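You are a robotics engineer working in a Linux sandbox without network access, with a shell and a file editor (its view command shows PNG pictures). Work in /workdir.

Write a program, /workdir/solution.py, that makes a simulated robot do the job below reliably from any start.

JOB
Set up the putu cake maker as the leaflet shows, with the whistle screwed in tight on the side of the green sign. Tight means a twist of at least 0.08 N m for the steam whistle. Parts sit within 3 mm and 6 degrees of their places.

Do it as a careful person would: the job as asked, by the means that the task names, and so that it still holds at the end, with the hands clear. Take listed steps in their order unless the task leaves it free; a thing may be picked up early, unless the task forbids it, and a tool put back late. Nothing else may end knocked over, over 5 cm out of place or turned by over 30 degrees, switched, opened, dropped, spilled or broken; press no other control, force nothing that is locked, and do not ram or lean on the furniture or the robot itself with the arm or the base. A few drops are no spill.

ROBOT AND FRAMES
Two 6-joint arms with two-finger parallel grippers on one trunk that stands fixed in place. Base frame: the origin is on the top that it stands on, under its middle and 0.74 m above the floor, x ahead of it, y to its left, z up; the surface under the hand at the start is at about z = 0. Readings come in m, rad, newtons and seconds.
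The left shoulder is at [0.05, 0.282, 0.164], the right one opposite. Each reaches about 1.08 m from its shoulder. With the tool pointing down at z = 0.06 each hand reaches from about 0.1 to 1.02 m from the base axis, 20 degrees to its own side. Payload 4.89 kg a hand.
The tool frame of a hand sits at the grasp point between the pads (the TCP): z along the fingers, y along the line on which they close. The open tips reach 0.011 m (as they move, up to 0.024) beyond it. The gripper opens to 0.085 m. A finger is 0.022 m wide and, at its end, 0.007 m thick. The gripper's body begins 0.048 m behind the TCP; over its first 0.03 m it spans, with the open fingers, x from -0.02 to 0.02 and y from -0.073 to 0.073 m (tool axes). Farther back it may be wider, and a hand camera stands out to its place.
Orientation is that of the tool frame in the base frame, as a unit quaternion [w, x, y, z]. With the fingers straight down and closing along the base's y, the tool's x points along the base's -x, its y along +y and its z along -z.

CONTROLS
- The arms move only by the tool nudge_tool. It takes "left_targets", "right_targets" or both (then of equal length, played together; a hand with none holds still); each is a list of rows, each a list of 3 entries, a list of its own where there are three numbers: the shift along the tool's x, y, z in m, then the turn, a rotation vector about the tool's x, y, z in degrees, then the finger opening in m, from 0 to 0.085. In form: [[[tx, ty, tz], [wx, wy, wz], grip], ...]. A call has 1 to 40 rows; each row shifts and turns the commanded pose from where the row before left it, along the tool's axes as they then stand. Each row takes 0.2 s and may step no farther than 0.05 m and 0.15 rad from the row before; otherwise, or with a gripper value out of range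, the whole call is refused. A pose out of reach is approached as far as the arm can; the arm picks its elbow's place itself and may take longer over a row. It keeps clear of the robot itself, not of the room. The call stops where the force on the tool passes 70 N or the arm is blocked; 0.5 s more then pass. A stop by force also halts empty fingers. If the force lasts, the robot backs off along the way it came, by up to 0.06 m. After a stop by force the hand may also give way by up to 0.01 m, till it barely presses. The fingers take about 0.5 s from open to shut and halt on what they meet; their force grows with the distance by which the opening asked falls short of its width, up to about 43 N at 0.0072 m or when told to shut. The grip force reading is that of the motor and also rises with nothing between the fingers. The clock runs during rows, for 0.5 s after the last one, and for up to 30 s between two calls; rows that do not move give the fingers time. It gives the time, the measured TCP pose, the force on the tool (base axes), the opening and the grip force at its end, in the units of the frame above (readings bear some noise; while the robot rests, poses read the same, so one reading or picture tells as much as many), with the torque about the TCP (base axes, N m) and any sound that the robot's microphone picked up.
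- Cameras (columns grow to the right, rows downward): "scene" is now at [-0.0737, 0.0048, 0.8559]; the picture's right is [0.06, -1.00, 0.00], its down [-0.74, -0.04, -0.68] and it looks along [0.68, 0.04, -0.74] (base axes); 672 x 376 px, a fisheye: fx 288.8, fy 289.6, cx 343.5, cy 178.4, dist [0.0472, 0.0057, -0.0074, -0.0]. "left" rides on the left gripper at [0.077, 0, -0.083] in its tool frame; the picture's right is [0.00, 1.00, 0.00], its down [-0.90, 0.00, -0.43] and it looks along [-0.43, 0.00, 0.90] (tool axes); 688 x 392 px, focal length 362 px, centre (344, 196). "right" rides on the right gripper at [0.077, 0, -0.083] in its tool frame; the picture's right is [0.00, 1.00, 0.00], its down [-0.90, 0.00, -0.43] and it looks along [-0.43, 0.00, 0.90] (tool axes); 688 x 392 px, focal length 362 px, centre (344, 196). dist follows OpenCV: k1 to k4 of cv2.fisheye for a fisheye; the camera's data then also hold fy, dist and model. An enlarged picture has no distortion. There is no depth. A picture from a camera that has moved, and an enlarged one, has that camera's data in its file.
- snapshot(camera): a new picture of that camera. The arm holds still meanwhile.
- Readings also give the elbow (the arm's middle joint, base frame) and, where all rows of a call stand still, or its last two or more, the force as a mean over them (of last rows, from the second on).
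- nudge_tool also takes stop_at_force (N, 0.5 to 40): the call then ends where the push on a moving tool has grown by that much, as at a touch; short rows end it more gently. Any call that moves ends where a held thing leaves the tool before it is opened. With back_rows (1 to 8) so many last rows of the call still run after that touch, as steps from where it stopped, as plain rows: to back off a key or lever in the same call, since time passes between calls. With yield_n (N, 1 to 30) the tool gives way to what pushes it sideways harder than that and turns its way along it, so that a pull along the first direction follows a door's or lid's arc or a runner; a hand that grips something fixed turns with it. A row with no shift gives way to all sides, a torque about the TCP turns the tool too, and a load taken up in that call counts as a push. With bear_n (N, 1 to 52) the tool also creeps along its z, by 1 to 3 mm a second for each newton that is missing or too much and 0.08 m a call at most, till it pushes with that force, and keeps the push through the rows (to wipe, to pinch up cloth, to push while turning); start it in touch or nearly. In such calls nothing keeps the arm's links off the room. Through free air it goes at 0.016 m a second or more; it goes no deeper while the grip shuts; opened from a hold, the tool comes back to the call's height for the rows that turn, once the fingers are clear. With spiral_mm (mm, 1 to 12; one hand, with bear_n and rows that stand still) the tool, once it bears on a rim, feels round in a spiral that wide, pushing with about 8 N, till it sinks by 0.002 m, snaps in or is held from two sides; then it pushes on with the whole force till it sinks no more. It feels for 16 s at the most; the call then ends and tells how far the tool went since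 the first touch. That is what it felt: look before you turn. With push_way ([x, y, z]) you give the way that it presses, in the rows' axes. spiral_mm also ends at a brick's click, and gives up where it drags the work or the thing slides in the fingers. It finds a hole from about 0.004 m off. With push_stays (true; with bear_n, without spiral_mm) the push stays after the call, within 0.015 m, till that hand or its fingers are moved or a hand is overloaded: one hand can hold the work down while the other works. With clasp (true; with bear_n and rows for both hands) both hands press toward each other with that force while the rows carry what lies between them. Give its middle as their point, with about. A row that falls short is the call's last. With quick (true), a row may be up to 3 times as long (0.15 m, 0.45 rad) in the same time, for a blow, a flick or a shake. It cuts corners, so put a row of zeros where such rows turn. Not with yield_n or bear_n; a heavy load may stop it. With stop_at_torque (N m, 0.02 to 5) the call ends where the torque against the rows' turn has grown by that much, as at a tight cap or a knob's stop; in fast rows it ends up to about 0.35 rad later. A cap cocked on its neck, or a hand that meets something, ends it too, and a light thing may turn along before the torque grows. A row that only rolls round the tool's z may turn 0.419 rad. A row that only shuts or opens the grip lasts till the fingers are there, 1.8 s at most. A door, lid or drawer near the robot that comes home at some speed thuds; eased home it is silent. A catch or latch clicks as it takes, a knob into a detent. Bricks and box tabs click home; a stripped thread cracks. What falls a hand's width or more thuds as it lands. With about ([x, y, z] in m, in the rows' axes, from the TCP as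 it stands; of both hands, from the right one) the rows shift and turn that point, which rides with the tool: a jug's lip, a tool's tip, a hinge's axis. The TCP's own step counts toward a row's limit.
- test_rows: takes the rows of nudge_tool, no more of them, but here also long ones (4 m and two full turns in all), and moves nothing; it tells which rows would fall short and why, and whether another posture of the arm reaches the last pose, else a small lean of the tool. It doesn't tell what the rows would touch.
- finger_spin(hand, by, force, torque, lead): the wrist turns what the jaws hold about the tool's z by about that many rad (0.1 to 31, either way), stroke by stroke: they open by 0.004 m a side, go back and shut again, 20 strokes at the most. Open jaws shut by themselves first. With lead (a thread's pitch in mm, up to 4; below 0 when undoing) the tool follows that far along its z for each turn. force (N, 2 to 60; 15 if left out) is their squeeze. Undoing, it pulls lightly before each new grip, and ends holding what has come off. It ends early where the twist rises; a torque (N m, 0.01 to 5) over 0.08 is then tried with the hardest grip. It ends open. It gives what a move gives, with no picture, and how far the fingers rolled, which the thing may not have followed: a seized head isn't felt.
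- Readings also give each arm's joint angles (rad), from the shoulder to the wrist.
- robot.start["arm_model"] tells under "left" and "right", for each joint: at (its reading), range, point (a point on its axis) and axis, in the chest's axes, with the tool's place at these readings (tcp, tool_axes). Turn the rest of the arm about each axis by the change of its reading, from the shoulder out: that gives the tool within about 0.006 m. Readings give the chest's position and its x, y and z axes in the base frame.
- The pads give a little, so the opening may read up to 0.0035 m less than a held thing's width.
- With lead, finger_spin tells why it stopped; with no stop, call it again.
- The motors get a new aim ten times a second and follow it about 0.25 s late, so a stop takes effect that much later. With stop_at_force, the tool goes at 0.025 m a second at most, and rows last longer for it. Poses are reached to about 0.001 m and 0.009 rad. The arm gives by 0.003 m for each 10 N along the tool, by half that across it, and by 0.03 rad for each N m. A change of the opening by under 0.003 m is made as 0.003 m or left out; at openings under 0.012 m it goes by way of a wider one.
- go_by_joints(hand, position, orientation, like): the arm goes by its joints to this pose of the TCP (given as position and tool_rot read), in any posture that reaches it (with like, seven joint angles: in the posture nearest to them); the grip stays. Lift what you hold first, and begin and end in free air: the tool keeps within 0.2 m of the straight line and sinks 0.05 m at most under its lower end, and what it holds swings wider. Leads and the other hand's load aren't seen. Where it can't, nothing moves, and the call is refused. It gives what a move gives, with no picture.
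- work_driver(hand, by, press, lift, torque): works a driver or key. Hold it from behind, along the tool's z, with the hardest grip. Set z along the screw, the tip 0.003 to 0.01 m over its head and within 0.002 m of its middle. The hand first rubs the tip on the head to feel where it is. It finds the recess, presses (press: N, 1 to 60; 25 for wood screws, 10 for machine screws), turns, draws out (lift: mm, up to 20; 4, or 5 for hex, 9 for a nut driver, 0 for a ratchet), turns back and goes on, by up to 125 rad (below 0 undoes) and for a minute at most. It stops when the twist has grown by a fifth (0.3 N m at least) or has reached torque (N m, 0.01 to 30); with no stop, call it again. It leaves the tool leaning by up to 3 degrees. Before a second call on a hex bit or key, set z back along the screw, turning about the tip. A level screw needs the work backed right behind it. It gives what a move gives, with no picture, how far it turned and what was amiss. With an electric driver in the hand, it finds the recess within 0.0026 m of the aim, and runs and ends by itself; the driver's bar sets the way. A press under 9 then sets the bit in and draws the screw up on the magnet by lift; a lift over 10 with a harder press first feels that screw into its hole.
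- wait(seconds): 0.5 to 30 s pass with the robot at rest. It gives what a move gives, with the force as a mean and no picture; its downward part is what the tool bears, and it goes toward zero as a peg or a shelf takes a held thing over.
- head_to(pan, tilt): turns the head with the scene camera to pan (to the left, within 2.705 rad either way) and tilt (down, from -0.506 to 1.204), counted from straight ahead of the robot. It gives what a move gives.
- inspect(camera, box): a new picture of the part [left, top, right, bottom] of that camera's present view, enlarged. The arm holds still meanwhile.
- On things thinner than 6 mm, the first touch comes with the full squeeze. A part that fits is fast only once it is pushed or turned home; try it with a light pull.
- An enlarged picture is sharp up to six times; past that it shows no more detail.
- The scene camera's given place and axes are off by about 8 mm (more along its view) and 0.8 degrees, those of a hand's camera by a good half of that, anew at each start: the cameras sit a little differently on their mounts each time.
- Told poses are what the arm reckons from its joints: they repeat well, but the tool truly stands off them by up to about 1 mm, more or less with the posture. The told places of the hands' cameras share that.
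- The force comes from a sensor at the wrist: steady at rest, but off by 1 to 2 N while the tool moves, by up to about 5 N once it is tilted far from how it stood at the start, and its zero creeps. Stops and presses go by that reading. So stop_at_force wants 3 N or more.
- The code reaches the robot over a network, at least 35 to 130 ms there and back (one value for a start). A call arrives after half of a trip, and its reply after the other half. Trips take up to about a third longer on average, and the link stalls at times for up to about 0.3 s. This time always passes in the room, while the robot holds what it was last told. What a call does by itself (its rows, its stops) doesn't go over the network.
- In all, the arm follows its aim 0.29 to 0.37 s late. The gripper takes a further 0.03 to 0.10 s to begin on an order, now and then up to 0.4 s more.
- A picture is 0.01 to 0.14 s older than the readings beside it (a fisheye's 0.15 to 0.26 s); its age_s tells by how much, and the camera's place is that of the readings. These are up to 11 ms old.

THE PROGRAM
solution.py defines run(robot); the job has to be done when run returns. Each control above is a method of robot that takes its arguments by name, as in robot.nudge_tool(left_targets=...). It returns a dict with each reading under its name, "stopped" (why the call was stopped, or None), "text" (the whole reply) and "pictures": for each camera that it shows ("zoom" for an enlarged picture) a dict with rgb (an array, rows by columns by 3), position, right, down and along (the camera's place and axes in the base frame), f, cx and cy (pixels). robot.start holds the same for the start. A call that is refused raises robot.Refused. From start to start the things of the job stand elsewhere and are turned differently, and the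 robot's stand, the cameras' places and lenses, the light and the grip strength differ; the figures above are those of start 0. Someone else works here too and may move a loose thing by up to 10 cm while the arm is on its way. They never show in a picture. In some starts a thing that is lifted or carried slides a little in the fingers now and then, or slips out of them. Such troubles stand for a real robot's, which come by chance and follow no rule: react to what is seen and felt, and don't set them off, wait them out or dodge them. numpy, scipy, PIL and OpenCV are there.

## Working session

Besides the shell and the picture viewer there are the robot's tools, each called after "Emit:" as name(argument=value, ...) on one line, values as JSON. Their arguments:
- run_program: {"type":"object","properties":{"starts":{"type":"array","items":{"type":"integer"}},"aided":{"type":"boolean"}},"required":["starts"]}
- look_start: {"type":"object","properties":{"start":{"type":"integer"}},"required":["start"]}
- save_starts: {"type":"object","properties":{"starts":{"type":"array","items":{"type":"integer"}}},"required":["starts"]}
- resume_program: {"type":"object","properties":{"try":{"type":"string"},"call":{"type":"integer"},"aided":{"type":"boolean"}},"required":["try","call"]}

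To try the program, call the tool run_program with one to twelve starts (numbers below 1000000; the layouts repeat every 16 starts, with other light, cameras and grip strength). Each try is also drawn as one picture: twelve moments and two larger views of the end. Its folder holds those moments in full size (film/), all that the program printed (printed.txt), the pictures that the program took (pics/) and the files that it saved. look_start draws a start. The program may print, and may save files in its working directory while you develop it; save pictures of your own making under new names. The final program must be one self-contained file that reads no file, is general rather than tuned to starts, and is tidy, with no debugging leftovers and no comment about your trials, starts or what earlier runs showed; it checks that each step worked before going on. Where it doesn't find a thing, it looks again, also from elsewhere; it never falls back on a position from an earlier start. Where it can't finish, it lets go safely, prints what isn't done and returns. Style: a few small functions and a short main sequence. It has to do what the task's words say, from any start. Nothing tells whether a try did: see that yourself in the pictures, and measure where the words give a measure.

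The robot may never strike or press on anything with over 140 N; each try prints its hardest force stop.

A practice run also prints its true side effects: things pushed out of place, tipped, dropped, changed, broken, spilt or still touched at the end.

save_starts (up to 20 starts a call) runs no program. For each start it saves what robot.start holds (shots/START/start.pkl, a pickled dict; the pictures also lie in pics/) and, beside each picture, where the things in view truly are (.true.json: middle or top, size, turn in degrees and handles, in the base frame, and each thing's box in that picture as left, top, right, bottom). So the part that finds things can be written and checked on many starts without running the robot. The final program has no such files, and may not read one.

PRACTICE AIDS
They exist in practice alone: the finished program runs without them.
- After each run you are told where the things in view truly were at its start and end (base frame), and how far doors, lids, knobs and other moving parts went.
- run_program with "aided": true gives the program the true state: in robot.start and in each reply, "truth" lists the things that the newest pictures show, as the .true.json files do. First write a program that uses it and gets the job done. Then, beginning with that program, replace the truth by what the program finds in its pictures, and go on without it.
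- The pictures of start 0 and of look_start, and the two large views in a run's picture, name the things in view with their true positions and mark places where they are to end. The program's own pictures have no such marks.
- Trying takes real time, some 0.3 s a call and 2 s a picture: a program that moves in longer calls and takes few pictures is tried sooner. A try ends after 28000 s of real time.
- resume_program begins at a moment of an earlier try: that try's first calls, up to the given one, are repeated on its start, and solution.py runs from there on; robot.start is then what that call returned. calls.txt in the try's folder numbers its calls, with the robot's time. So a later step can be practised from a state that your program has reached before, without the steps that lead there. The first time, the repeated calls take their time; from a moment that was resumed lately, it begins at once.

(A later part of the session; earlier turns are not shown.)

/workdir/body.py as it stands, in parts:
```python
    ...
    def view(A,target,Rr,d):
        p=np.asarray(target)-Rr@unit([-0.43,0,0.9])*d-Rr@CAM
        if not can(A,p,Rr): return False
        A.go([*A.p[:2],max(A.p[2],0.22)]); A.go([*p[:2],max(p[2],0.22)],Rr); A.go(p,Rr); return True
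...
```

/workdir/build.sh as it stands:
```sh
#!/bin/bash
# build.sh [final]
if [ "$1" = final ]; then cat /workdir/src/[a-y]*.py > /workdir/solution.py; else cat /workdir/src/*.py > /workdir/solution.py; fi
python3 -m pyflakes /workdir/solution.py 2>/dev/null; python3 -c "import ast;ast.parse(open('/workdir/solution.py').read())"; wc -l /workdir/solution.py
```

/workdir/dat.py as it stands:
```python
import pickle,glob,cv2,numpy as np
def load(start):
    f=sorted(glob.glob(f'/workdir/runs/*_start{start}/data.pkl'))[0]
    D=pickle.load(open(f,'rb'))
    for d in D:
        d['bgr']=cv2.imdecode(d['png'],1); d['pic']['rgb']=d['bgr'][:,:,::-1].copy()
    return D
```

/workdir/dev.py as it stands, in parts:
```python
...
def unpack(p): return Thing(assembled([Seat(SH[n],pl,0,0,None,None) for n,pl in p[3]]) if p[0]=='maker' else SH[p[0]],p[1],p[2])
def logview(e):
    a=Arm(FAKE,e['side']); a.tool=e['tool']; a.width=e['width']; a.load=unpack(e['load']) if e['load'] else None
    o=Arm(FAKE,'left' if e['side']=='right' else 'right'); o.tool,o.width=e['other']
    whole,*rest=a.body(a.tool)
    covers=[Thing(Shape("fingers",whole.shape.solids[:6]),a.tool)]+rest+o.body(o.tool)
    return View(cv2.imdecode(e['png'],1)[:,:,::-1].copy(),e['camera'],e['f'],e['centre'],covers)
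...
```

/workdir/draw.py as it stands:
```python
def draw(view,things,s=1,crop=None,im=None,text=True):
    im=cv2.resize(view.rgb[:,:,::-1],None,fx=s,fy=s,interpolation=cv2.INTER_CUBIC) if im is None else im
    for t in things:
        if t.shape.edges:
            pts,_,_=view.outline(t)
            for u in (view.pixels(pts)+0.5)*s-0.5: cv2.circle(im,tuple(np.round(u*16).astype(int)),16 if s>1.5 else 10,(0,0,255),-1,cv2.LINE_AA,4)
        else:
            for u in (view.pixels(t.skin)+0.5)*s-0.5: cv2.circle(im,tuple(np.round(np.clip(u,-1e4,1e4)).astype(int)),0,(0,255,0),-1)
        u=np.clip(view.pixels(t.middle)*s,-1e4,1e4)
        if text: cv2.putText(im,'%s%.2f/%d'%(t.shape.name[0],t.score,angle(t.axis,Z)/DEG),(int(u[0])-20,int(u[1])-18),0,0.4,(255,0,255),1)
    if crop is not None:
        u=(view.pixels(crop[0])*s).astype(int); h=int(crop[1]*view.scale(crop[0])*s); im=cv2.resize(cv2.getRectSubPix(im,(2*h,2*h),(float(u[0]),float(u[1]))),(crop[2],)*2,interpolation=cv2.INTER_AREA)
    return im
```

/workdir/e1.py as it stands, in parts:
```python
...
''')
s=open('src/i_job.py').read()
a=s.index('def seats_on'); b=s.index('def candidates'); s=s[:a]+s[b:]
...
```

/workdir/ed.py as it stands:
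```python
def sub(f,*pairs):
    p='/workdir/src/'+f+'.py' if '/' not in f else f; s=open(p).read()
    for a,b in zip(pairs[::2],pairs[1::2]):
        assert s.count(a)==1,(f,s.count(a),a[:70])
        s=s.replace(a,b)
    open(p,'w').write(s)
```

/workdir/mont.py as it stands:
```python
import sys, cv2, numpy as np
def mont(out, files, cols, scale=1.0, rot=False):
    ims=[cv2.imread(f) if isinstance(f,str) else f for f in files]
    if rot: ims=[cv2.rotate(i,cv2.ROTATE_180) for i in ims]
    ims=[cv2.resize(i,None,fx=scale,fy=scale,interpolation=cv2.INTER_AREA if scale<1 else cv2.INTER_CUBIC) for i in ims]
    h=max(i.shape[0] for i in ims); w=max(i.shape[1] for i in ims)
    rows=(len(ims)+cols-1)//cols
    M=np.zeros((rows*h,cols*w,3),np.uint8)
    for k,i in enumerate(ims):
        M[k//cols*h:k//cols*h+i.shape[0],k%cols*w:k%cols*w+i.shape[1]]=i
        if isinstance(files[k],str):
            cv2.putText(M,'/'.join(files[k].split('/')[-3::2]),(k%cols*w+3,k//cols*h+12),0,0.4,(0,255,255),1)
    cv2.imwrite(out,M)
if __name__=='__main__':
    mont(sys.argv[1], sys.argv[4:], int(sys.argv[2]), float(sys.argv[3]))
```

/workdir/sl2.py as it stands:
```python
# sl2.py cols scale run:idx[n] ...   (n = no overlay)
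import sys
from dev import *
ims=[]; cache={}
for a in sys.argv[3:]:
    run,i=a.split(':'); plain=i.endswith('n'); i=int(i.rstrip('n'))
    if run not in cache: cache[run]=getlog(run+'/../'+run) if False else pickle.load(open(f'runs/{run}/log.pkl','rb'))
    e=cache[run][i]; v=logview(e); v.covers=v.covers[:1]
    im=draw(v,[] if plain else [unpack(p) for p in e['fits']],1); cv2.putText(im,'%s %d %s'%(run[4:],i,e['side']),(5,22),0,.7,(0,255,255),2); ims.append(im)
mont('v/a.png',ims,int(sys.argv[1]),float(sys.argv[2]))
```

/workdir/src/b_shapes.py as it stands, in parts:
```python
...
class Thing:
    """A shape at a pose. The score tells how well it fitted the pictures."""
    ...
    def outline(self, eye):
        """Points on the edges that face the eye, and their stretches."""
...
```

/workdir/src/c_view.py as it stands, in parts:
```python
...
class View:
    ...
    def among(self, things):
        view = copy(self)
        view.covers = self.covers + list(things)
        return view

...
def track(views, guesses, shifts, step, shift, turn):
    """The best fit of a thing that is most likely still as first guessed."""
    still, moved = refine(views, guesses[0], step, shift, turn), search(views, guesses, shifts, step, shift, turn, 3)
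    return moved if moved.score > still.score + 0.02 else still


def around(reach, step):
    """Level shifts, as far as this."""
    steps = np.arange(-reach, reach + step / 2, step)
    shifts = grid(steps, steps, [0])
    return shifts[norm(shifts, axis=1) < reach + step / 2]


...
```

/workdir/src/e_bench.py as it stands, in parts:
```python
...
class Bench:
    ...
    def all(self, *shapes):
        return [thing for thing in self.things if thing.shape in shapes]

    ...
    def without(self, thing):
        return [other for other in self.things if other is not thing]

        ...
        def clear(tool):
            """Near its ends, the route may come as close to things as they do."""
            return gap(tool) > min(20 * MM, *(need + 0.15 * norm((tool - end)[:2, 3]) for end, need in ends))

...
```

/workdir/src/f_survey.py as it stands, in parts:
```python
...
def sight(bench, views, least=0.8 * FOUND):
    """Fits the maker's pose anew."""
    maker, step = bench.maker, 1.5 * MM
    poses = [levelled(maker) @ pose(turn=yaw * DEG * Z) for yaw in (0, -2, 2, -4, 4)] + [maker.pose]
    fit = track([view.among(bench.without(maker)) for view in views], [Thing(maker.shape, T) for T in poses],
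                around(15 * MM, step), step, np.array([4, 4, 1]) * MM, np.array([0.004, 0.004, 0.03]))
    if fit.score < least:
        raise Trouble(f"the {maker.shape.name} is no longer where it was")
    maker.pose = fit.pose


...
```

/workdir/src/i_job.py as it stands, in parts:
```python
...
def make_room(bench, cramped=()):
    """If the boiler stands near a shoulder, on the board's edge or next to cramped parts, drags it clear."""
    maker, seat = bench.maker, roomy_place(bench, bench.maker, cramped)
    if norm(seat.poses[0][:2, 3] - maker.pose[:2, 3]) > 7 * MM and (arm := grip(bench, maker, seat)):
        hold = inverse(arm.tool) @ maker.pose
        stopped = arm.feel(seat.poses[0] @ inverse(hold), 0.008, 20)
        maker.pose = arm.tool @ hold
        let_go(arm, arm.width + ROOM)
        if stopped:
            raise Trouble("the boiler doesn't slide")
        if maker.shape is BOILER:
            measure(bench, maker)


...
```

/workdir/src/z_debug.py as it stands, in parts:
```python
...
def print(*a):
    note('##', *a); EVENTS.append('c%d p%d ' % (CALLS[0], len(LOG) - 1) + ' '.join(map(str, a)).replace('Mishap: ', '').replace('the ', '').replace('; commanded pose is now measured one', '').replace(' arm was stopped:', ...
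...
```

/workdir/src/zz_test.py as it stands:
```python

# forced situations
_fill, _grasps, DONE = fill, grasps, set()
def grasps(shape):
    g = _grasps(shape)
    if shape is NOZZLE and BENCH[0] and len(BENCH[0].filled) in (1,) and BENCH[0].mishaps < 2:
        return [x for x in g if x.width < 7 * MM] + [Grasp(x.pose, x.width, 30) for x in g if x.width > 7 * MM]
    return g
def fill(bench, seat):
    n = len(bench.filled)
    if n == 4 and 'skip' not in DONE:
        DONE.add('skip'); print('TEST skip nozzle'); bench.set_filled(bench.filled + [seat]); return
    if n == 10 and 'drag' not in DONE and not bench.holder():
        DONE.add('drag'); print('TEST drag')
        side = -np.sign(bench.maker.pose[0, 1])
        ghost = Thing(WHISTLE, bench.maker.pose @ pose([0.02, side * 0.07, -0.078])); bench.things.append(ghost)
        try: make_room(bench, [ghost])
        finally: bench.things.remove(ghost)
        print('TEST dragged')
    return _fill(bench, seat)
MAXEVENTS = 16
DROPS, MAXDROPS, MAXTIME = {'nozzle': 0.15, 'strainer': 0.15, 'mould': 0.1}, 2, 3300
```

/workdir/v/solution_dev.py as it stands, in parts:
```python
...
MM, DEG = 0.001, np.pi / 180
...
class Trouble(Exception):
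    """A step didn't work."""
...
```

Emit:
run_program(starts=[305,302,301,307,308,310], aided=true)

```text
start 305: the program ran to its end; ended at 793 s after 427 calls; force stops 0; side effects: none; picture: runs/044_start305/film.png
truly, at the start (base frame, m): putu boiler middle [0.275, -0.23, 0.05], turned -90.0 degrees; boiler lid middle [0.43, -0.23, 0.03], turned -90.0 degrees; steam nozzle middle [0.249, 0.126, 0.032], turned 145.0 degrees; brass strainer middle [0.173, -0.016, 0.023], turned -180.0 degrees; putu bamboo mould middle [0.26, -0.463, 0.042], turned -132.0 degrees; steam nozzle middle [0.296, 0.011, 0.032], turned -142.0 degrees; brass strainer middle [0.348, 0.151, 0.023], turned -174.0 degrees; putu bamboo mould middle [0.363, -0.529, 0.042], turned -19.0 degrees; steam nozzle middle [0.372, -0.025, 0.034], turned -90.0 degrees; brass strainer middle [0.319, 0.089, 0.023], turned -47.0 degrees; putu bamboo mould middle [0.375, -0.416, 0.042], turned -117.0 degrees; steam nozzle middle [0.442, 0.02, 0.027], turned -65.0 degrees; brass strainer middle [0.427, 0.146, 0.023], turned 121.0 degrees; putu bamboo mould middle [0.472, -0.519, 0.042], turned -167.0 degrees; putu cake maker leaflet middle [0.627, -0.018, 0.133], turned -89.0 degrees; blue work board middle [0.335, -0.23, 0.014], turned -90.0 degrees
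truly, at the end (base frame, m): putu boiler middle [0.324, -0.21, 0.05], turned -96.0 degrees; boiler lid middle [0.323, -0.21, 0.095], turned -96.0 degrees; steam nozzle middle [0.328, -0.167, 0.096], turned -162.0 degrees; brass strainer middle [0.333, -0.104, 0.115], turned -174.0 degrees; putu bamboo mould middle [0.328, -0.167, 0.136], turned -167.0 degrees; steam nozzle middle [0.334, -0.105, 0.096], turned -164.0 degrees; brass strainer middle [0.318, -0.254, 0.115], turned -180.0 degrees; putu bamboo mould middle [0.319, -0.254, 0.136], turned -10.0 degrees; steam nozzle middle [0.319, -0.253, 0.096], turned 88.0 degrees; brass strainer middle [0.328, -0.167, 0.115], turned -54.0 degrees; putu bamboo mould middle [0.333, -0.104, 0.136], turned -122.0 degrees; steam nozzle middle [0.312, -0.315, 0.096], turned 79.0 degrees; brass strainer middle [0.312, -0.314, 0.115], turned 122.0 degrees; putu bamboo mould middle [0.312, -0.315, 0.136], turned -126.0 degrees; steam whistle middle [0.284, -0.206, 0.111], turned -93.0 degrees
c128 p36 right TESTDROP nozzle.; c199 p49 TEST skip nozzle; c266 p59 right TESTDROP strainer.; c345 p73 TEST drag; c357 p74 TEST dragged; c425 p87 The putu cake maker is set up.
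real 1880 s, cpu 141 s, sim 793 s, calls 427, pictures 88

start 302: the program ran to its end; ended at 1040 s after 552 calls; force stops 0; side effects: none; picture: runs/044_start302/film.png
truly, at the start (base frame, m): putu boiler middle [0.129, -0.192, 0.047], turned -5.0 degrees; boiler lid middle [0.428, -0.037, 0.03], turned -91.0 degrees; steam nozzle middle [0.26, 0.327, 0.032], turned 89.0 degrees; putu bamboo mould middle [0.205, -0.308, 0.042], turned -136.0 degrees; steam nozzle middle [0.296, 0.169, 0.034], turned -91.0 degrees; brass strainer middle [0.377, 0.31, 0.023], turned -31.0 degrees; putu bamboo mould middle [0.305, -0.444, 0.042], turned -138.0 degrees; steam nozzle middle [0.385, 0.129, 0.029], turned -167.0 degrees; brass strainer middle [0.303, 0.242, 0.023], turned -23.0 degrees; putu bamboo mould middle [0.341, -0.321, 0.042], turned -127.0 degrees; steam nozzle middle [0.492, 0.179, 0.027], turned 50.0 degrees; brass strainer middle [0.482, 0.256, 0.023], turned 97.0 degrees; putu bamboo mould middle [0.428, -0.29, 0.042], turned -163.0 degrees; steam whistle middle [0.29, -0.346, 0.049], turned -91.0 degrees; putu cake maker leaflet middle [0.625, 0.215, 0.133], turned -90.0 degrees; blue work board middle [0.333, -0.036, 0.014], turned -91.0 degrees
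truly, at the end (base frame, m): putu boiler middle [0.201, -0.148, 0.05], turned 1.0 degrees; boiler lid middle [0.202, -0.149, 0.095], turned 1.0 degrees; steam nozzle middle [0.307, -0.147, 0.096], turned 11.0 degrees; brass strainer middle [0.306, -0.148, 0.115], turned 107.0 degrees; putu bamboo mould middle [0.096, -0.151, 0.136], turned -90.0 degrees; steam nozzle middle [0.096, -0.151, 0.096], turned -36.0 degrees; brass strainer middle [0.158, -0.149, 0.115], turned -32.0 degrees; putu bamboo mould middle [0.306, -0.148, 0.136], turned -137.0 degrees; steam nozzle middle [0.158, -0.15, 0.096], turned 138.0 degrees; brass strainer middle [0.096, -0.15, 0.115], turned -21.0 degrees; putu bamboo mould middle [0.158, -0.149, 0.136], turned -126.0 degrees; steam nozzle middle [0.246, -0.148, 0.096], turned -28.0 degrees; brass strainer middle [0.245, -0.148, 0.115], turned 86.0 degrees; putu bamboo mould middle [0.245, -0.147, 0.136], turned -163.0 degrees; steam whistle middle [0.202, -0.189, 0.111], turned -57.0 degrees
c134 p36 right TESTDROP nozzle.; c166 p47 right arm has no clear way.; c188 p53 nozzle doesn't show in fingers.; c226 p61 right row 4 (right hand): held thing left tool.; c262 p70 right arm has no clear way.; c312 p79 TEST skip nozzle; c389 p90 strainer doesn't go in.; c474 p105 TEST drag; c484 p106 TEST dragged; c550 p119 The putu cake maker is set up.
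real 2511 s, cpu 208 s, sim 1040 s, calls 552, pictures 120

start 301: the program ran to its end; ended at 991 s after 535 calls; force stops 0; side effects: none; picture: runs/044_start301/film.png
truly, at the start (base frame, m): putu boiler middle [0.226, -0.059, 0.05], turned -121.0 degrees; boiler lid middle [0.43, -0.03, 0.03], turned -90.0 degrees; steam nozzle middle [0.22, 0.175, 0.034], turned -90.0 degrees; putu bamboo mould middle [0.216, -0.303, 0.042], turned -128.0 degrees; steam nozzle middle [0.297, 0.356, 0.032], turned -91.0 degrees; brass strainer middle [0.49, 0.267, 0.023], turned -15.0 degrees; putu bamboo mould middle [0.298, -0.424, 0.042], turned 147.0 degrees; steam nozzle middle [0.487, 0.334, 0.032], turned -75.0 degrees; brass strainer middle [0.375, 0.231, 0.023], turned -176.0 degrees; putu bamboo mould middle [0.393, -0.347, 0.042], turned 132.0 degrees; steam nozzle middle [0.324, 0.132, 0.027], turned -120.0 degrees; brass strainer middle [0.493, 0.185, 0.023], turned 7.0 degrees; putu bamboo mould middle [0.546, -0.404, 0.019], turned -97.0 degrees; steam whistle middle [0.295, -0.34, 0.049], turned -90.0 degrees; blue work board middle [0.335, -0.03, 0.014], turned -90.0 degrees; putu cake maker leaflet middle [0.629, 0.178, 0.133], turned -89.0 degrees
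truly, at the end (base frame, m): putu boiler middle [0.249, -0.072, 0.05], turned -130.0 degrees; boiler lid middle [0.249, -0.072, 0.095], turned -130.0 degrees; steam nozzle middle [0.181, -0.152, 0.096], turned 82.0 degrees; brass strainer middle [0.181, -0.152, 0.115], turned 1.0 degrees; putu bamboo mould middle [0.318, 0.009, 0.136], turned 6.0 degrees; steam nozzle middle [0.317, 0.009, 0.096], turned -111.0 degrees; brass strainer middle [0.222, -0.104, 0.115], turned -21.0 degrees; putu bamboo mould middle [0.222, -0.105, 0.136], turned 152.0 degrees; steam nozzle middle [0.278, -0.038, 0.096], turned -54.0 degrees; brass strainer middle [0.317, 0.009, 0.115], turned 132.0 degrees; putu bamboo mould middle [0.278, -0.037, 0.136], turned 137.0 degrees; steam nozzle middle [0.222, -0.105, 0.096], turned -86.0 degrees; brass strainer middle [0.277, -0.038, 0.115], turned 1.0 degrees; putu bamboo mould middle [0.181, -0.152, 0.136], turned -11.0 degrees; steam whistle middle [0.219, -0.046, 0.111], turned -115.0 degrees
c129 p38 left TESTDROP nozzle.; c204 p55 TEST skip nozzle; c268 p64 fingers missed strainer.; c299 p72 maker is no longer where it was.; c317 p76 left TESTDROP nozzle.; c432 p96 TEST drag; c442 p97 TEST dragged; c455 p99 maker is no longer where it was.; c533 p117 The putu cake maker is set up.
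real 2206 s, cpu 196 s, sim 991 s, calls 535, pictures 118

start 307: the program ran to its end; ended at 809 s after 438 calls; force stops 0; side effects: none; picture: runs/044_start307/film.png
truly, at the start (base frame, m): putu boiler middle [0.274, -0.146, 0.05], turned -92.0 degrees; boiler lid middle [0.435, -0.195, 0.03], turned -100.0 degrees; steam nozzle middle [0.177, 0.12, 0.032], turned 82.0 degrees; brass strainer middle [0.193, 0.225, 0.023], turned 148.0 degrees; steam nozzle middle [0.456, 0.013, 0.032], turned -72.0 degrees; brass strainer middle [0.303, 0.144, 0.023], turned -92.0 degrees; putu bamboo mould middle [0.331, -0.543, 0.042], turned -141.0 degrees; steam nozzle middle [0.38, 0.102, 0.027], turned 110.0 degrees; brass strainer middle [0.438, 0.227, 0.023], turned -10.0 degrees; putu bamboo mould middle [0.342, -0.406, 0.042], turned 102.0 degrees; steam nozzle middle [0.365, 0.168, 0.032], turned -173.0 degrees; brass strainer middle [0.353, 0.234, 0.023], turned 121.0 degrees; putu bamboo mould middle [0.457, -0.423, 0.042], turned 28.0 degrees; putu cake maker leaflet middle [0.635, 0.11, 0.133], turned -90.0 degrees
truly, at the end (base frame, m): putu boiler middle [0.3, -0.145, 0.05], turned -100.0 degrees; boiler lid middle [0.299, -0.145, 0.095], turned -100.0 degrees; steam nozzle middle [0.307, -0.102, 0.096], turned 133.0 degrees; brass strainer middle [0.306, -0.101, 0.115], turned -103.0 degrees; putu bamboo mould middle [0.291, -0.188, 0.136], turned -98.0 degrees; steam nozzle middle [0.317, -0.041, 0.096], turned -95.0 degrees; brass strainer middle [0.316, -0.04, 0.115], turned -98.0 degrees; putu bamboo mould middle [0.28, -0.25, 0.136], turned -106.0 degrees; steam nozzle middle [0.281, -0.25, 0.096], turned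 -77.0 degrees; brass strainer middle [0.28, -0.25, 0.115], turned 17.0 degrees; putu bamboo mould middle [0.317, -0.04, 0.136], turned 93.0 degrees; steam nozzle middle [0.291, -0.188, 0.096], turned 133.0 degrees; brass strainer middle [0.291, -0.188, 0.115], turned 114.0 degrees; putu bamboo mould middle [0.306, -0.102, 0.136], turned 63.0 degrees; steam whistle middle [0.26, -0.139, 0.111], turned -101.0 degrees
c165 p40 TEST skip nozzle; c213 p47 left TESTDROP strainer.; c278 p59 fingers missed strainer.; c334 p70 TEST drag; c346 p71 TEST dragged; c359 p73 maker is no longer where it was.; c436 p90 The putu cake maker is set up.
real 1914 s, cpu 149 s, sim 808 s, calls 438, pictures 91

start 308: the program ran to its end; ended at 846 s after 454 calls; force stops 0; side effects: putu strainer3 on the floor; picture: runs/044_start308/film.png
truly, at the start (base frame, m): putu boiler middle [0.165, -0.199, 0.049], turned 5.0 degrees; boiler lid middle [0.437, -0.151, 0.03], turned -89.0 degrees; steam nozzle middle [0.17, 0.071, 0.032], turned -43.0 degrees; brass strainer middle [0.229, 0.191, 0.023], turned 37.0 degrees; putu bamboo mould middle [0.23, -0.411, 0.042], turned -4.0 degrees; steam nozzle middle [0.329, 0.227, 0.032], turned -147.0 degrees; brass strainer middle [0.371, 0.09, 0.023], turned 141.0 degrees; putu bamboo mould middle [0.356, -0.443, 0.042], turned -91.0 degrees; steam nozzle middle [0.33, -0.03, 0.032], turned -7.0 degrees; brass strainer middle [0.36, 0.159, 0.023], turned 15.0 degrees; putu bamboo mould middle [0.343, -0.355, 0.042], turned 27.0 degrees; steam nozzle middle [0.496, 0.057, 0.027], turned 48.0 degrees; brass strainer middle [0.46, 0.196, 0.023], turned 119.0 degrees; putu bamboo mould middle [0.32, -0.516, 0.042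], turned -72.0 degrees; steam whistle middle [0.307, -0.463, 0.049], turned -89.0 degrees; blue work board middle [0.342, -0.152, 0.014], turned -89.0 degrees
truly, at the end (base frame, m): putu boiler middle [0.206, -0.16, 0.05], turned 3.0 degrees; boiler lid middle [0.205, -0.16, 0.095], turned 4.0 degrees; steam nozzle middle [0.249, -0.157, 0.096], turned -160.0 degrees; brass strainer middle [0.16, -0.163, 0.115], turned 13.0 degrees; putu bamboo mould middle [0.23, -0.411, 0.042], turned -4.0 degrees; steam nozzle middle [0.161, -0.162, 0.096], turned -144.0 degrees; brass strainer middle [0.099, -0.166, 0.115], turned 59.0 degrees; putu bamboo mould middle [0.356, -0.443, 0.042], turned -91.0 degrees; steam nozzle middle [0.099, -0.166, 0.096], turned -15.0 degrees; brass strainer middle [0.248, -0.157, 0.115], turned 17.0 degrees; putu bamboo mould middle [0.343, -0.355, 0.042], turned 27.0 degrees; steam nozzle middle [0.311, -0.153, 0.096], turned 6.0 degrees; brass strainer middle [0.051, 1.013, -0.729], turned 54.0 degrees; putu bamboo mould middle [0.32, -0.516, 0.042], turned -72.0 degrees; steam whistle middle [0.208, -0.2, 0.111], turned -112.0 degrees
c127 p36 fingers missed nozzle.; c200 p52 TEST skip nozzle; c275 p63 strainer doesn't go in.; c297 p69 left TESTDROP strainer.; c452 p127 Not done, since a strainer is nowhere in sight. Still to be fitted: strainer, mould, mould, mould, mould.
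real 1982 s, cpu 208 s, sim 846 s, calls 454, pictures 128

start 310: the program ran to its end; ended at 821 s after 442 calls; force stops 0; side effects: none; picture: runs/044_start310/film.png
truly, at the start (base frame, m): putu boiler middle [0.276, -0.178, 0.05], turned -90.0 degrees; boiler lid middle [0.517, -0.3, 0.029], turned -172.0 degrees; steam nozzle middle [0.176, 0.036, 0.032], turned 127.0 degrees; brass strainer middle [0.19, 0.178, 0.023], turned -35.0 degrees; steam nozzle middle [0.418, -0.154, 0.032], turned -148.0 degrees; brass strainer middle [0.334, 0.205, 0.023], turned 53.0 degrees; putu bamboo mould middle [0.332, -0.386, 0.042], turned 12.0 degrees; steam nozzle middle [0.31, 0.093, 0.032], turned 104.0 degrees; brass strainer middle [0.467, 0.183, 0.023], turned 158.0 degrees; steam nozzle middle [0.469, -0.072, 0.032], turned 45.0 degrees; brass strainer middle [0.417, 0.096, 0.023], turned 119.0 degrees; putu bamboo mould middle [0.408, -0.428, 0.042], turned 43.0 degrees; putu cake maker leaflet middle [0.632, 0.018, 0.133], turned -90.0 degrees; blue work board middle [0.336, -0.178, 0.014], turned -90.0 degrees
truly, at the end (base frame, m): putu boiler middle [0.302, -0.178, 0.05], turned -98.0 degrees; boiler lid middle [0.301, -0.177, 0.095], turned -98.0 degrees; steam nozzle middle [0.315, -0.072, 0.096], turned 117.0 degrees; brass strainer middle [0.306, -0.133, 0.115], turned -149.0 degrees; putu bamboo mould middle [0.296, -0.22, 0.136], turned 157.0 degrees; steam nozzle middle [0.307, -0.133, 0.096], turned -95.0 degrees; brass strainer middle [0.295, -0.22, 0.115], turned 47.0 degrees; putu bamboo mould middle [0.315, -0.072, 0.136], turned 5.0 degrees; steam nozzle middle [0.286, -0.282, 0.096], turned 42.0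 degrees; brass strainer middle [0.286, -0.283, 0.115], turned 151.0 degrees; putu bamboo mould middle [0.286, -0.283, 0.136], turned 173.0 degrees; steam nozzle middle [0.295, -0.22, 0.096], turned -9.0 degrees; brass strainer middle [0.315, -0.072, 0.115], turned 115.0 degrees; putu bamboo mould middle [0.307, -0.133, 0.136], turned 84.0 degrees; steam whistle middle [0.261, -0.171, 0.111], turned -83.0 degrees
c159 p42 TEST skip nozzle; c237 p53 strainer doesn't go in.; c278 p61 right TESTDROP nozzle.; c360 p79 TEST drag; c372 p80 TEST dragged; c440 p93 The putu cake maker is set up.
real 1803 s, cpu 150 s, sim 821 s, calls 442, pictures 94
```

```bash
cd /workdir; grep -vE "identify|raised" runs/044_start301/log.txt | cut -c1-175 | awk '{c=substr($1,2)+0} c>=262&&c<=312'; echo; grep -vE "identify|raised|sight" runs/044_start302/log.txt | cut -c1-175 | awk '{c=substr($1,2)+0} c>=140&&c<=290'
```

```text
c262 t501 p64 recheck True strainer [490.7 267.8  22.6] tilt 0 yaw -0.0 score 0.69 moved [-0.2  0.1 -0.2] 0.1 deg err [ 0.7  0.8 -0.4] (true tilt 0)
c265 t505 p64 reached left lean 0 grasp [-0.   0.  29.4] slant 0 w 0.027
c268 t510 p64 ## Mishap: the fingers missed the strainer.
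c277 t518 p67 recheck False strainer [490.7 267.8  22.6] tilt 0 yaw -0.0 score 0.00 moved [0. 0. 0.] 0.0 deg err [ 43.7 -47.2  -0.4] (true tilt 0)
c278 t518 p68 scanned [490. 268.   0.] mmmmnss
c283 t528 p69 sight maker [227.3 -59.6  75.6] tilt 0 yaw -121.0 score 0.42 moved [-0.8 -0.1  0.9] 0.5 deg err [ 0.3  0.4 -0.9] (true tilt 0)
c283 t528 p69 ======== fill nozzle
c286 t531 p70 sight maker [227.2 -59.5  75.7] tilt 0 yaw -121.0 score 0.60 moved [-0.1  0.1  0.1] 0.1 deg err [ 0.2  0.5 -0.8] (true tilt 0)
c286 t531 p70 recheck False nozzle [ 172.7 -150.5   95.3] tilt 0 yaw -121.0 score 0.02 moved [0. 0. 0.] 0.0 deg err [-32.3 -53.5  -0.7] (true tilt 0)
c286 t531 p70 sits False [ 0.  -0.1 -0. ] 0.1 deg
c291 t543 p71 recheck True nozzle [ 39.7 153.7  15.2] tilt 61 yaw 112.5 score 0.67 moved [-0.5 -0.6  0. ] 0.2 deg err [ 0.7 -0.3  0.2] (true tilt 61)
c294 t547 p71 reached left lean 17 grasp [-14.2   3.8  42.2] slant 60 w 0.045
c296 t550 p71 took nozzle grip 44.9 -> 44.9
c299 t558 p72 ## Mishap: the maker is no longer where it was.
c310 t572 p75 scanned [ 148. -165.    0.] mmmmss
c310 t572 p75 ======== fill nozzle

c145 t306 p39 recheck True nozzle [399.1 136.8  27.2] tilt 61 yaw -45.1 score 0.58 moved [4.9 4.5 1.6] 44.2 deg err [-0.9 -0.2  0.2] (true tilt 61)
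c146 t306 p40 recheck True strainer [157.4 288.6  16.4] tilt 39 yaw 180.0 score 0.53 moved [ 0.2 -0.2  0.7] 1.5 deg err [-1.6  0.6 -3.6] (true tilt 40)
c150 t306 p44 scanned [287. 187.   0.] mmmmnnnnssss
c150 t306 p44 ======== fill nozzle
c155 t323 p45 recheck False nozzle [  90.1 -170.9   95.3] tilt 0 yaw -5.1 score 0.01 moved [0. 0. 0.] 0.0 deg err [-205.9 -284.9   63.3] (true tilt 180)
c155 t323 p45 sits False [ 0.5 -0.1  0.2] 0.0 deg
c158 t332 p46 recheck True nozzle [259.4 327.2  30.9] tilt 1 yaw -0.0 score 0.60 moved [ 7.9 -6.1 -3. ] 48.1 deg err [-0.6  0.2 -1.1] (true tilt 0)
c161 t340 p47 recheck True nozzle [259.4 326.6  31.6] tilt 0 yaw -0.1 score 0.66 moved [ 0.1 -0.7  0.7] 0.6 deg err [-0.6 -0.4 -0.4] (true tilt 0)
c164 t344 p47 reached right lean 47 grasp [ 16.5 -15.7  53.8] slant 47 w 0.006
c166 t347 p47 took nozzle grip 3.6 -> 3.9
c166 t347 p47 ## Mishap: the right arm has no clear way.
c170 t357 p47    nudge_tool stopped: TESTDROP nozzle [-1.9, -1.3, 1.3] [0.03, -0.13, -0.18]
c180 t369 p51 scanned [285. 346.   0.] mmmmnnnnssss
c180 t369 p51 ======== fill nozzle
c185 t383 p52 recheck False nozzle [  89.6 -170.8   95. ] tilt 0 yaw -5.1 score 0.13 moved [0. 0. 0.] 0.0 deg err [-206.4 -284.8   63. ] (true tilt 180)
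c185 t383 p52 sits False [ 0.4  0.5 -0.7] 0.1 deg
c188 t390 p53 ## Mishap: the nozzle doesn't show in the fingers.
c198 t402 p57 scanned [ 464. -145.    0.] mmmmnnnnssss
c198 t402 p57 ======== fill nozzle
c201 t413 p58 recheck False nozzle [  89.2 -171.3   95.8] tilt 0 yaw -5.1 score 0.03 moved [0. 0. 0.] 0.0 deg err [-206.8 -285.3   63.8] (true tilt 180)
c201 t413 p58 sits False [-0.3 -0.5  0.1] 0.1 deg
c204 t424 p59 recheck True nozzle [295.7 113.9  31.6] tilt 180 yaw -180.0 score 0.75 moved [ 0.2 -0.2 -0. ] 0.4 deg err [-0.3 -0.1 -0.4] (true tilt 180)
c207 t428 p59 reached right lean 45 grasp [ -3.7 -14.  -10.5] slant 135 w 0.015
c209 t431 p59 took nozzle grip 14.8 -> 14.8
c209 t431 p59 put nozzle  [-106.    0.  -14.] None
c209 t431 p59 put nozzle REST [20. 80. 12.] None
c209 t431 p59 put nozzle REST [20. 80. 12.] None
c212 t438 p60 load nozzle [412.7 -56.9  72.7] tilt 100 yaw -93.1 score 0.48 slid [ 0.1  0.3 -0.1] 0.5 deg err [-0.3  0.1 -0.3] (true tilt 100)
c216 t443 p60    feel went [-0.2  1.  -3.5] short of goal [-0.1  0.6  5.1] [0.0, -1.2, 0.3]
c218 t446 p60 put nozzle REST [20. 80. 12.] [-19.5 -18.5   0.1]
c221 t458 p61 recheck True nozzle [399.6 136.5  27.2] tilt 61 yaw -45.1 score 0.78 moved [ 0.5 -0.3  0. ] 0.2 deg err [-0.4 -0.5  0.2] (true tilt 61)
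c224 t462 p61 reached right lean 32 grasp [-8.2 -2.2 48.4] slant 30 w 0.045
c226 t466 p61    nudge_tool stopped: stopped in row 4 (right hand): the held thing left the tool; the commanded pose is now the measured one [-1.8, -0.3, 1.1] [-0.04, -0.24, -
c226 t466 p61 ## Mishap: the right arm was stopped: stopped in row 4 (right hand): the held thing left the tool; the commanded pose is now the measured one.
c237 t480 p64 recheck True nozzle [279.1 331.5  27.2] tilt 61 yaw 22.5 score 0.50 moved [ 0.3 -0.1  0. ] 0.2 deg err [ 0.1 -0.5  0.2] (true tilt 61)
c238 t480 p65 recheck True nozzle [399.4 -55.7  27.2] tilt 61 yaw 0.0 score 0.54 moved [-11.1   0.7 -23.2] 84.0 deg err [0.4 0.3 0.2] (true tilt 61)
c239 t480 p66 scanned [399. 142.   0.] mmmmnnnnssss
c239 t480 p66 ======== fill nozzle
c244 t492 p67 recheck False nozzle [  89.5 -170.8   95.7] tilt 0 yaw -5.2 score 0.01 moved [0. 0. 0.] 0.0 deg err [-309.5 -114.8   68.7] (true tilt 61)
c244 t492 p67 sits False [0.2 0.2 0.3] 0.1 deg
c247 t502 p68 recheck True nozzle [399.2 -56.4  27.2] tilt 61 yaw 0.0 score 0.66 moved [-0.2 -0.7 -0. ] 0.1 deg err [ 0.2 -0.4  0.2] (true tilt 61)
c250 t506 p68 reached right lean 47 grasp [-2.7 -0.7 44.3] slant 15 w 0.045
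c252 t510 p68 took nozzle grip 44.5 -> 44.5
c255 t515 p69 load nozzle [  89.3 -171.6  143.5] tilt 1 yaw -49.8 score 0.53 slid [0.2 0.  0.5] 0.5 deg err [ 0.3 -0.6 -0.5] (true tilt 1)
c259 t523 p69    feel went [  0.1  -0.2 -18.4] short of goal [ 0.3 -0.   4.9] [0.1, -0.3, 0.3]
c261 t527 p69 put nozzle  [-106.    0.  -14.] [ 0.2  0.  -0.1]
c262 t527 p70 recheck True nozzle [  89.8 -170.9   94.9] tilt 1 yaw -50.0 score 0.58 moved [ 0.7  0.2 -0.7] 1.1 deg err [ 0.8  0.1 -1.1] (true tilt 0)
c262 t527 p70 sits True [ 0.2 -0.5 -0.8] 0.7 deg
c262 t527 p70 ======== fill nozzle
c262 t527 p70 ## Mishap: the right arm has no clear way.
c270 t542 p72 scanned [  81. -165.    0.] mmmmnnnssss
c270 t542 p72 ======== fill nozzle
c273 t546 p73 recheck False nozzle [ 151.3 -175.9   95.9] tilt 0 yaw -5.0 score 0.02 moved [0. 0. 0.] 0.0 deg err [62.3 -4.9 -0.1] (true tilt 0)
c273 t546 p73 sits False [0.2 0.6 0.1] 0.2 deg
c276 t557 p74 recheck True nozzle [410.  135.1  27.2] tilt 61 yaw -22.4 score 0.65 moved [-0.2 -0.1 -0. ] 0.2 deg err [-0.   0.1  0.2] (true tilt 61)
c279 t561 p74 reached right lean 34 grasp [-6.5 -1.7 45.4] slant 30 w 0.045
c281 t564 p74 took nozzle grip 44.8 -> 44.8
c284 t569 p75 load nozzle [ 152.6 -176.5  142.7] tilt 1 yaw -35.2 score 0.50 slid [-0.1  0.9  0.8] 1.2 deg err [ 0.6  0.5 -0.3] (true tilt 1)
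c288 t575 p75    feel went [-0.1  1.  -6.6] short of goal [ 0.   0.6 16.7] [0.2, -0.9, -0.8]
c289 t578 p75    feel went [  0.1  -0.3 -11.9] short of goal [ 0.  -0.3  6.8] [-0.1, -0.2, 0.9]
```

```bash
cd /workdir && export OMP_NUM_THREADS=1 && grep -E "p7[2-8] " runs/044_start301/log.txt | grep -vE "identify" | cut -c1-170 | head -14; python sl2.py 2 0.9 044_start301:72 044_start301:99 044_start307:73 044_start307:74
```

```text
c299 t558 p72 sight raised the maker is no longer where it was
c299 t558 p72 put raised the maker is no longer where it was
c299 t558 p72 fill raised the maker is no longer where it was
c299 t558 p72 ## Mishap: the maker is no longer where it was.
c310 t572 p75 scanned [ 148. -165.    0.] mmmmss
c310 t572 p75 ======== fill nozzle
c313 t577 p76 sight maker [227.2 -59.5  75.8] tilt 0 yaw -121.0 score 0.61 moved [0.  0.  0.1] 0.0 deg err [ 0.3  0.5 -0.7] (true tilt 0)
c313 t577 p76 recheck False nozzle [ 172.6 -150.5   95.3] tilt 0 yaw -121.0 score 0.02 moved [0. 0. 0.] 0.0 deg err [-32.4 -53.5  -0.7] (true tilt 0)
c313 t577 p76 sits False [-0.  -0.1 -0.2] 0.0 deg
c317 t587 p76    nudge_tool stopped: TESTDROP nozzle [-0.9, -0.4, -0.1] [0.02, -0.11, 0.03]
c317 t587 p76 put raised the left arm was stopped: TESTDROP nozzle
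c317 t587 p76 fill raised the left arm was stopped: TESTDROP nozzle
c317 t587 p76 ## Mishap: the left arm was stopped: TESTDROP nozzle.
```

View /workdir/v/a.png

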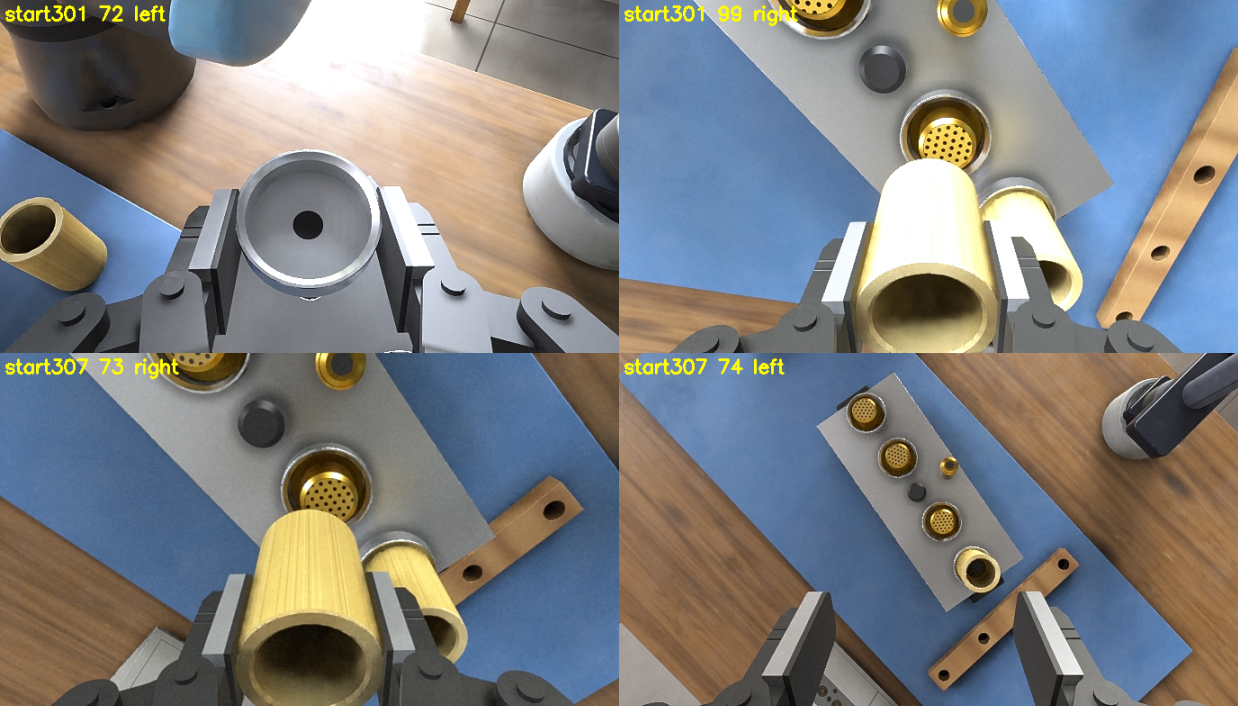

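```bash
cd /workdir && export OMP_NUM_THREADS=1 && python - <<'EOF'
from dev import *
import collections
C=collections.Counter()
for r in glob.glob('runs/044_*'):
    L=pickle.load(open(r+'/log.pkl','rb'))
    for i,e in enumerate(L):
        ms=[p for p in e['things'] if p[0]=='maker']
        if ms and e['size'] and (any(p[0]=='maker' for p in e['fits']) or (r.endswith('301') and i==72)):
            v=logview(e).among([unpack(p) for p in e['things'] if p[0]!='maker']); en=v.outline(unpack(ms[0]))[2]
            C[round(float(en),1)]+=1
            if en<0.9: print(r,i,round(en,2),[round(p[2],2) for p in e['fits'] if p[0]=='maker'])
print(C)
EOF
```

```text
runs/044_start301 72 0.08 []
Counter({1.0: 214, 0.1: 1})
```

```bash
cd /workdir && export OMP_NUM_THREADS=1 && python - <<'EOF'
from ed import sub
sub('src/f_survey.py','''    """Fits the maker's pose anew."""
    maker, step = bench.maker, 1.5 * MM
''','''    """Fits the maker's pose anew, if enough of it is in view."""
    maker, step = bench.maker, 1.5 * MM
    views = [view.among(bench.without(maker)) for view in views]
    if all(view.outline(maker)[2] < 0.7 for view in views):
        return
''','''    fit = track([view.among(bench.without(maker)) for view in views], [Thing(maker.shape, T) for T in poses],
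                around(15 * MM, step), step, np.array([4, 4, 1]) * MM, np.array([0.004, 0.004, 0.03]))
''','''    fit = track(views, [Thing(maker.shape, T) for T in poses], around(15 * MM, step), step,
                np.array([4, 4, 1]) * MM, np.array([0.004, 0.004, 0.03]))
''')
sub('src/i_job.py','''    """If the boiler stands near a shoulder, on the board's edge or next to cramped parts, drags it clear."""''','''    """If the maker stands near a shoulder, on the board's edge or next to cramped parts, drags it clear."""''','raise Trouble("the boiler doesn\'t slide")','raise Trouble(f"the {maker.shape.name} doesn\'t slide")')
EOF
mv src/zz_test.py old/zz_test.py; awk 'length>120{print FILENAME": "FNR}' src/[a-y]*.py; ./build.sh final; cp -r src old/src_ctx11; python kin.py 4 | cut -c1-200
```

```text
1639 /workdir/solution.py
4 bR(4/4)>0 lR(0/0)>0 wR(0/14)>14>0 nR(0/0)>0 nR(0/0)>0 nL(0/0)>0 nR(60/32)>30 sR(0/0)>0 sR(0/0)>0 sL(0/0)>0 sL(0/0)>0 mR(0/29)>29 mR(0/0)>0 mR(0/0)>0 mR(0/0)>0 cpu 29 sim 377
```

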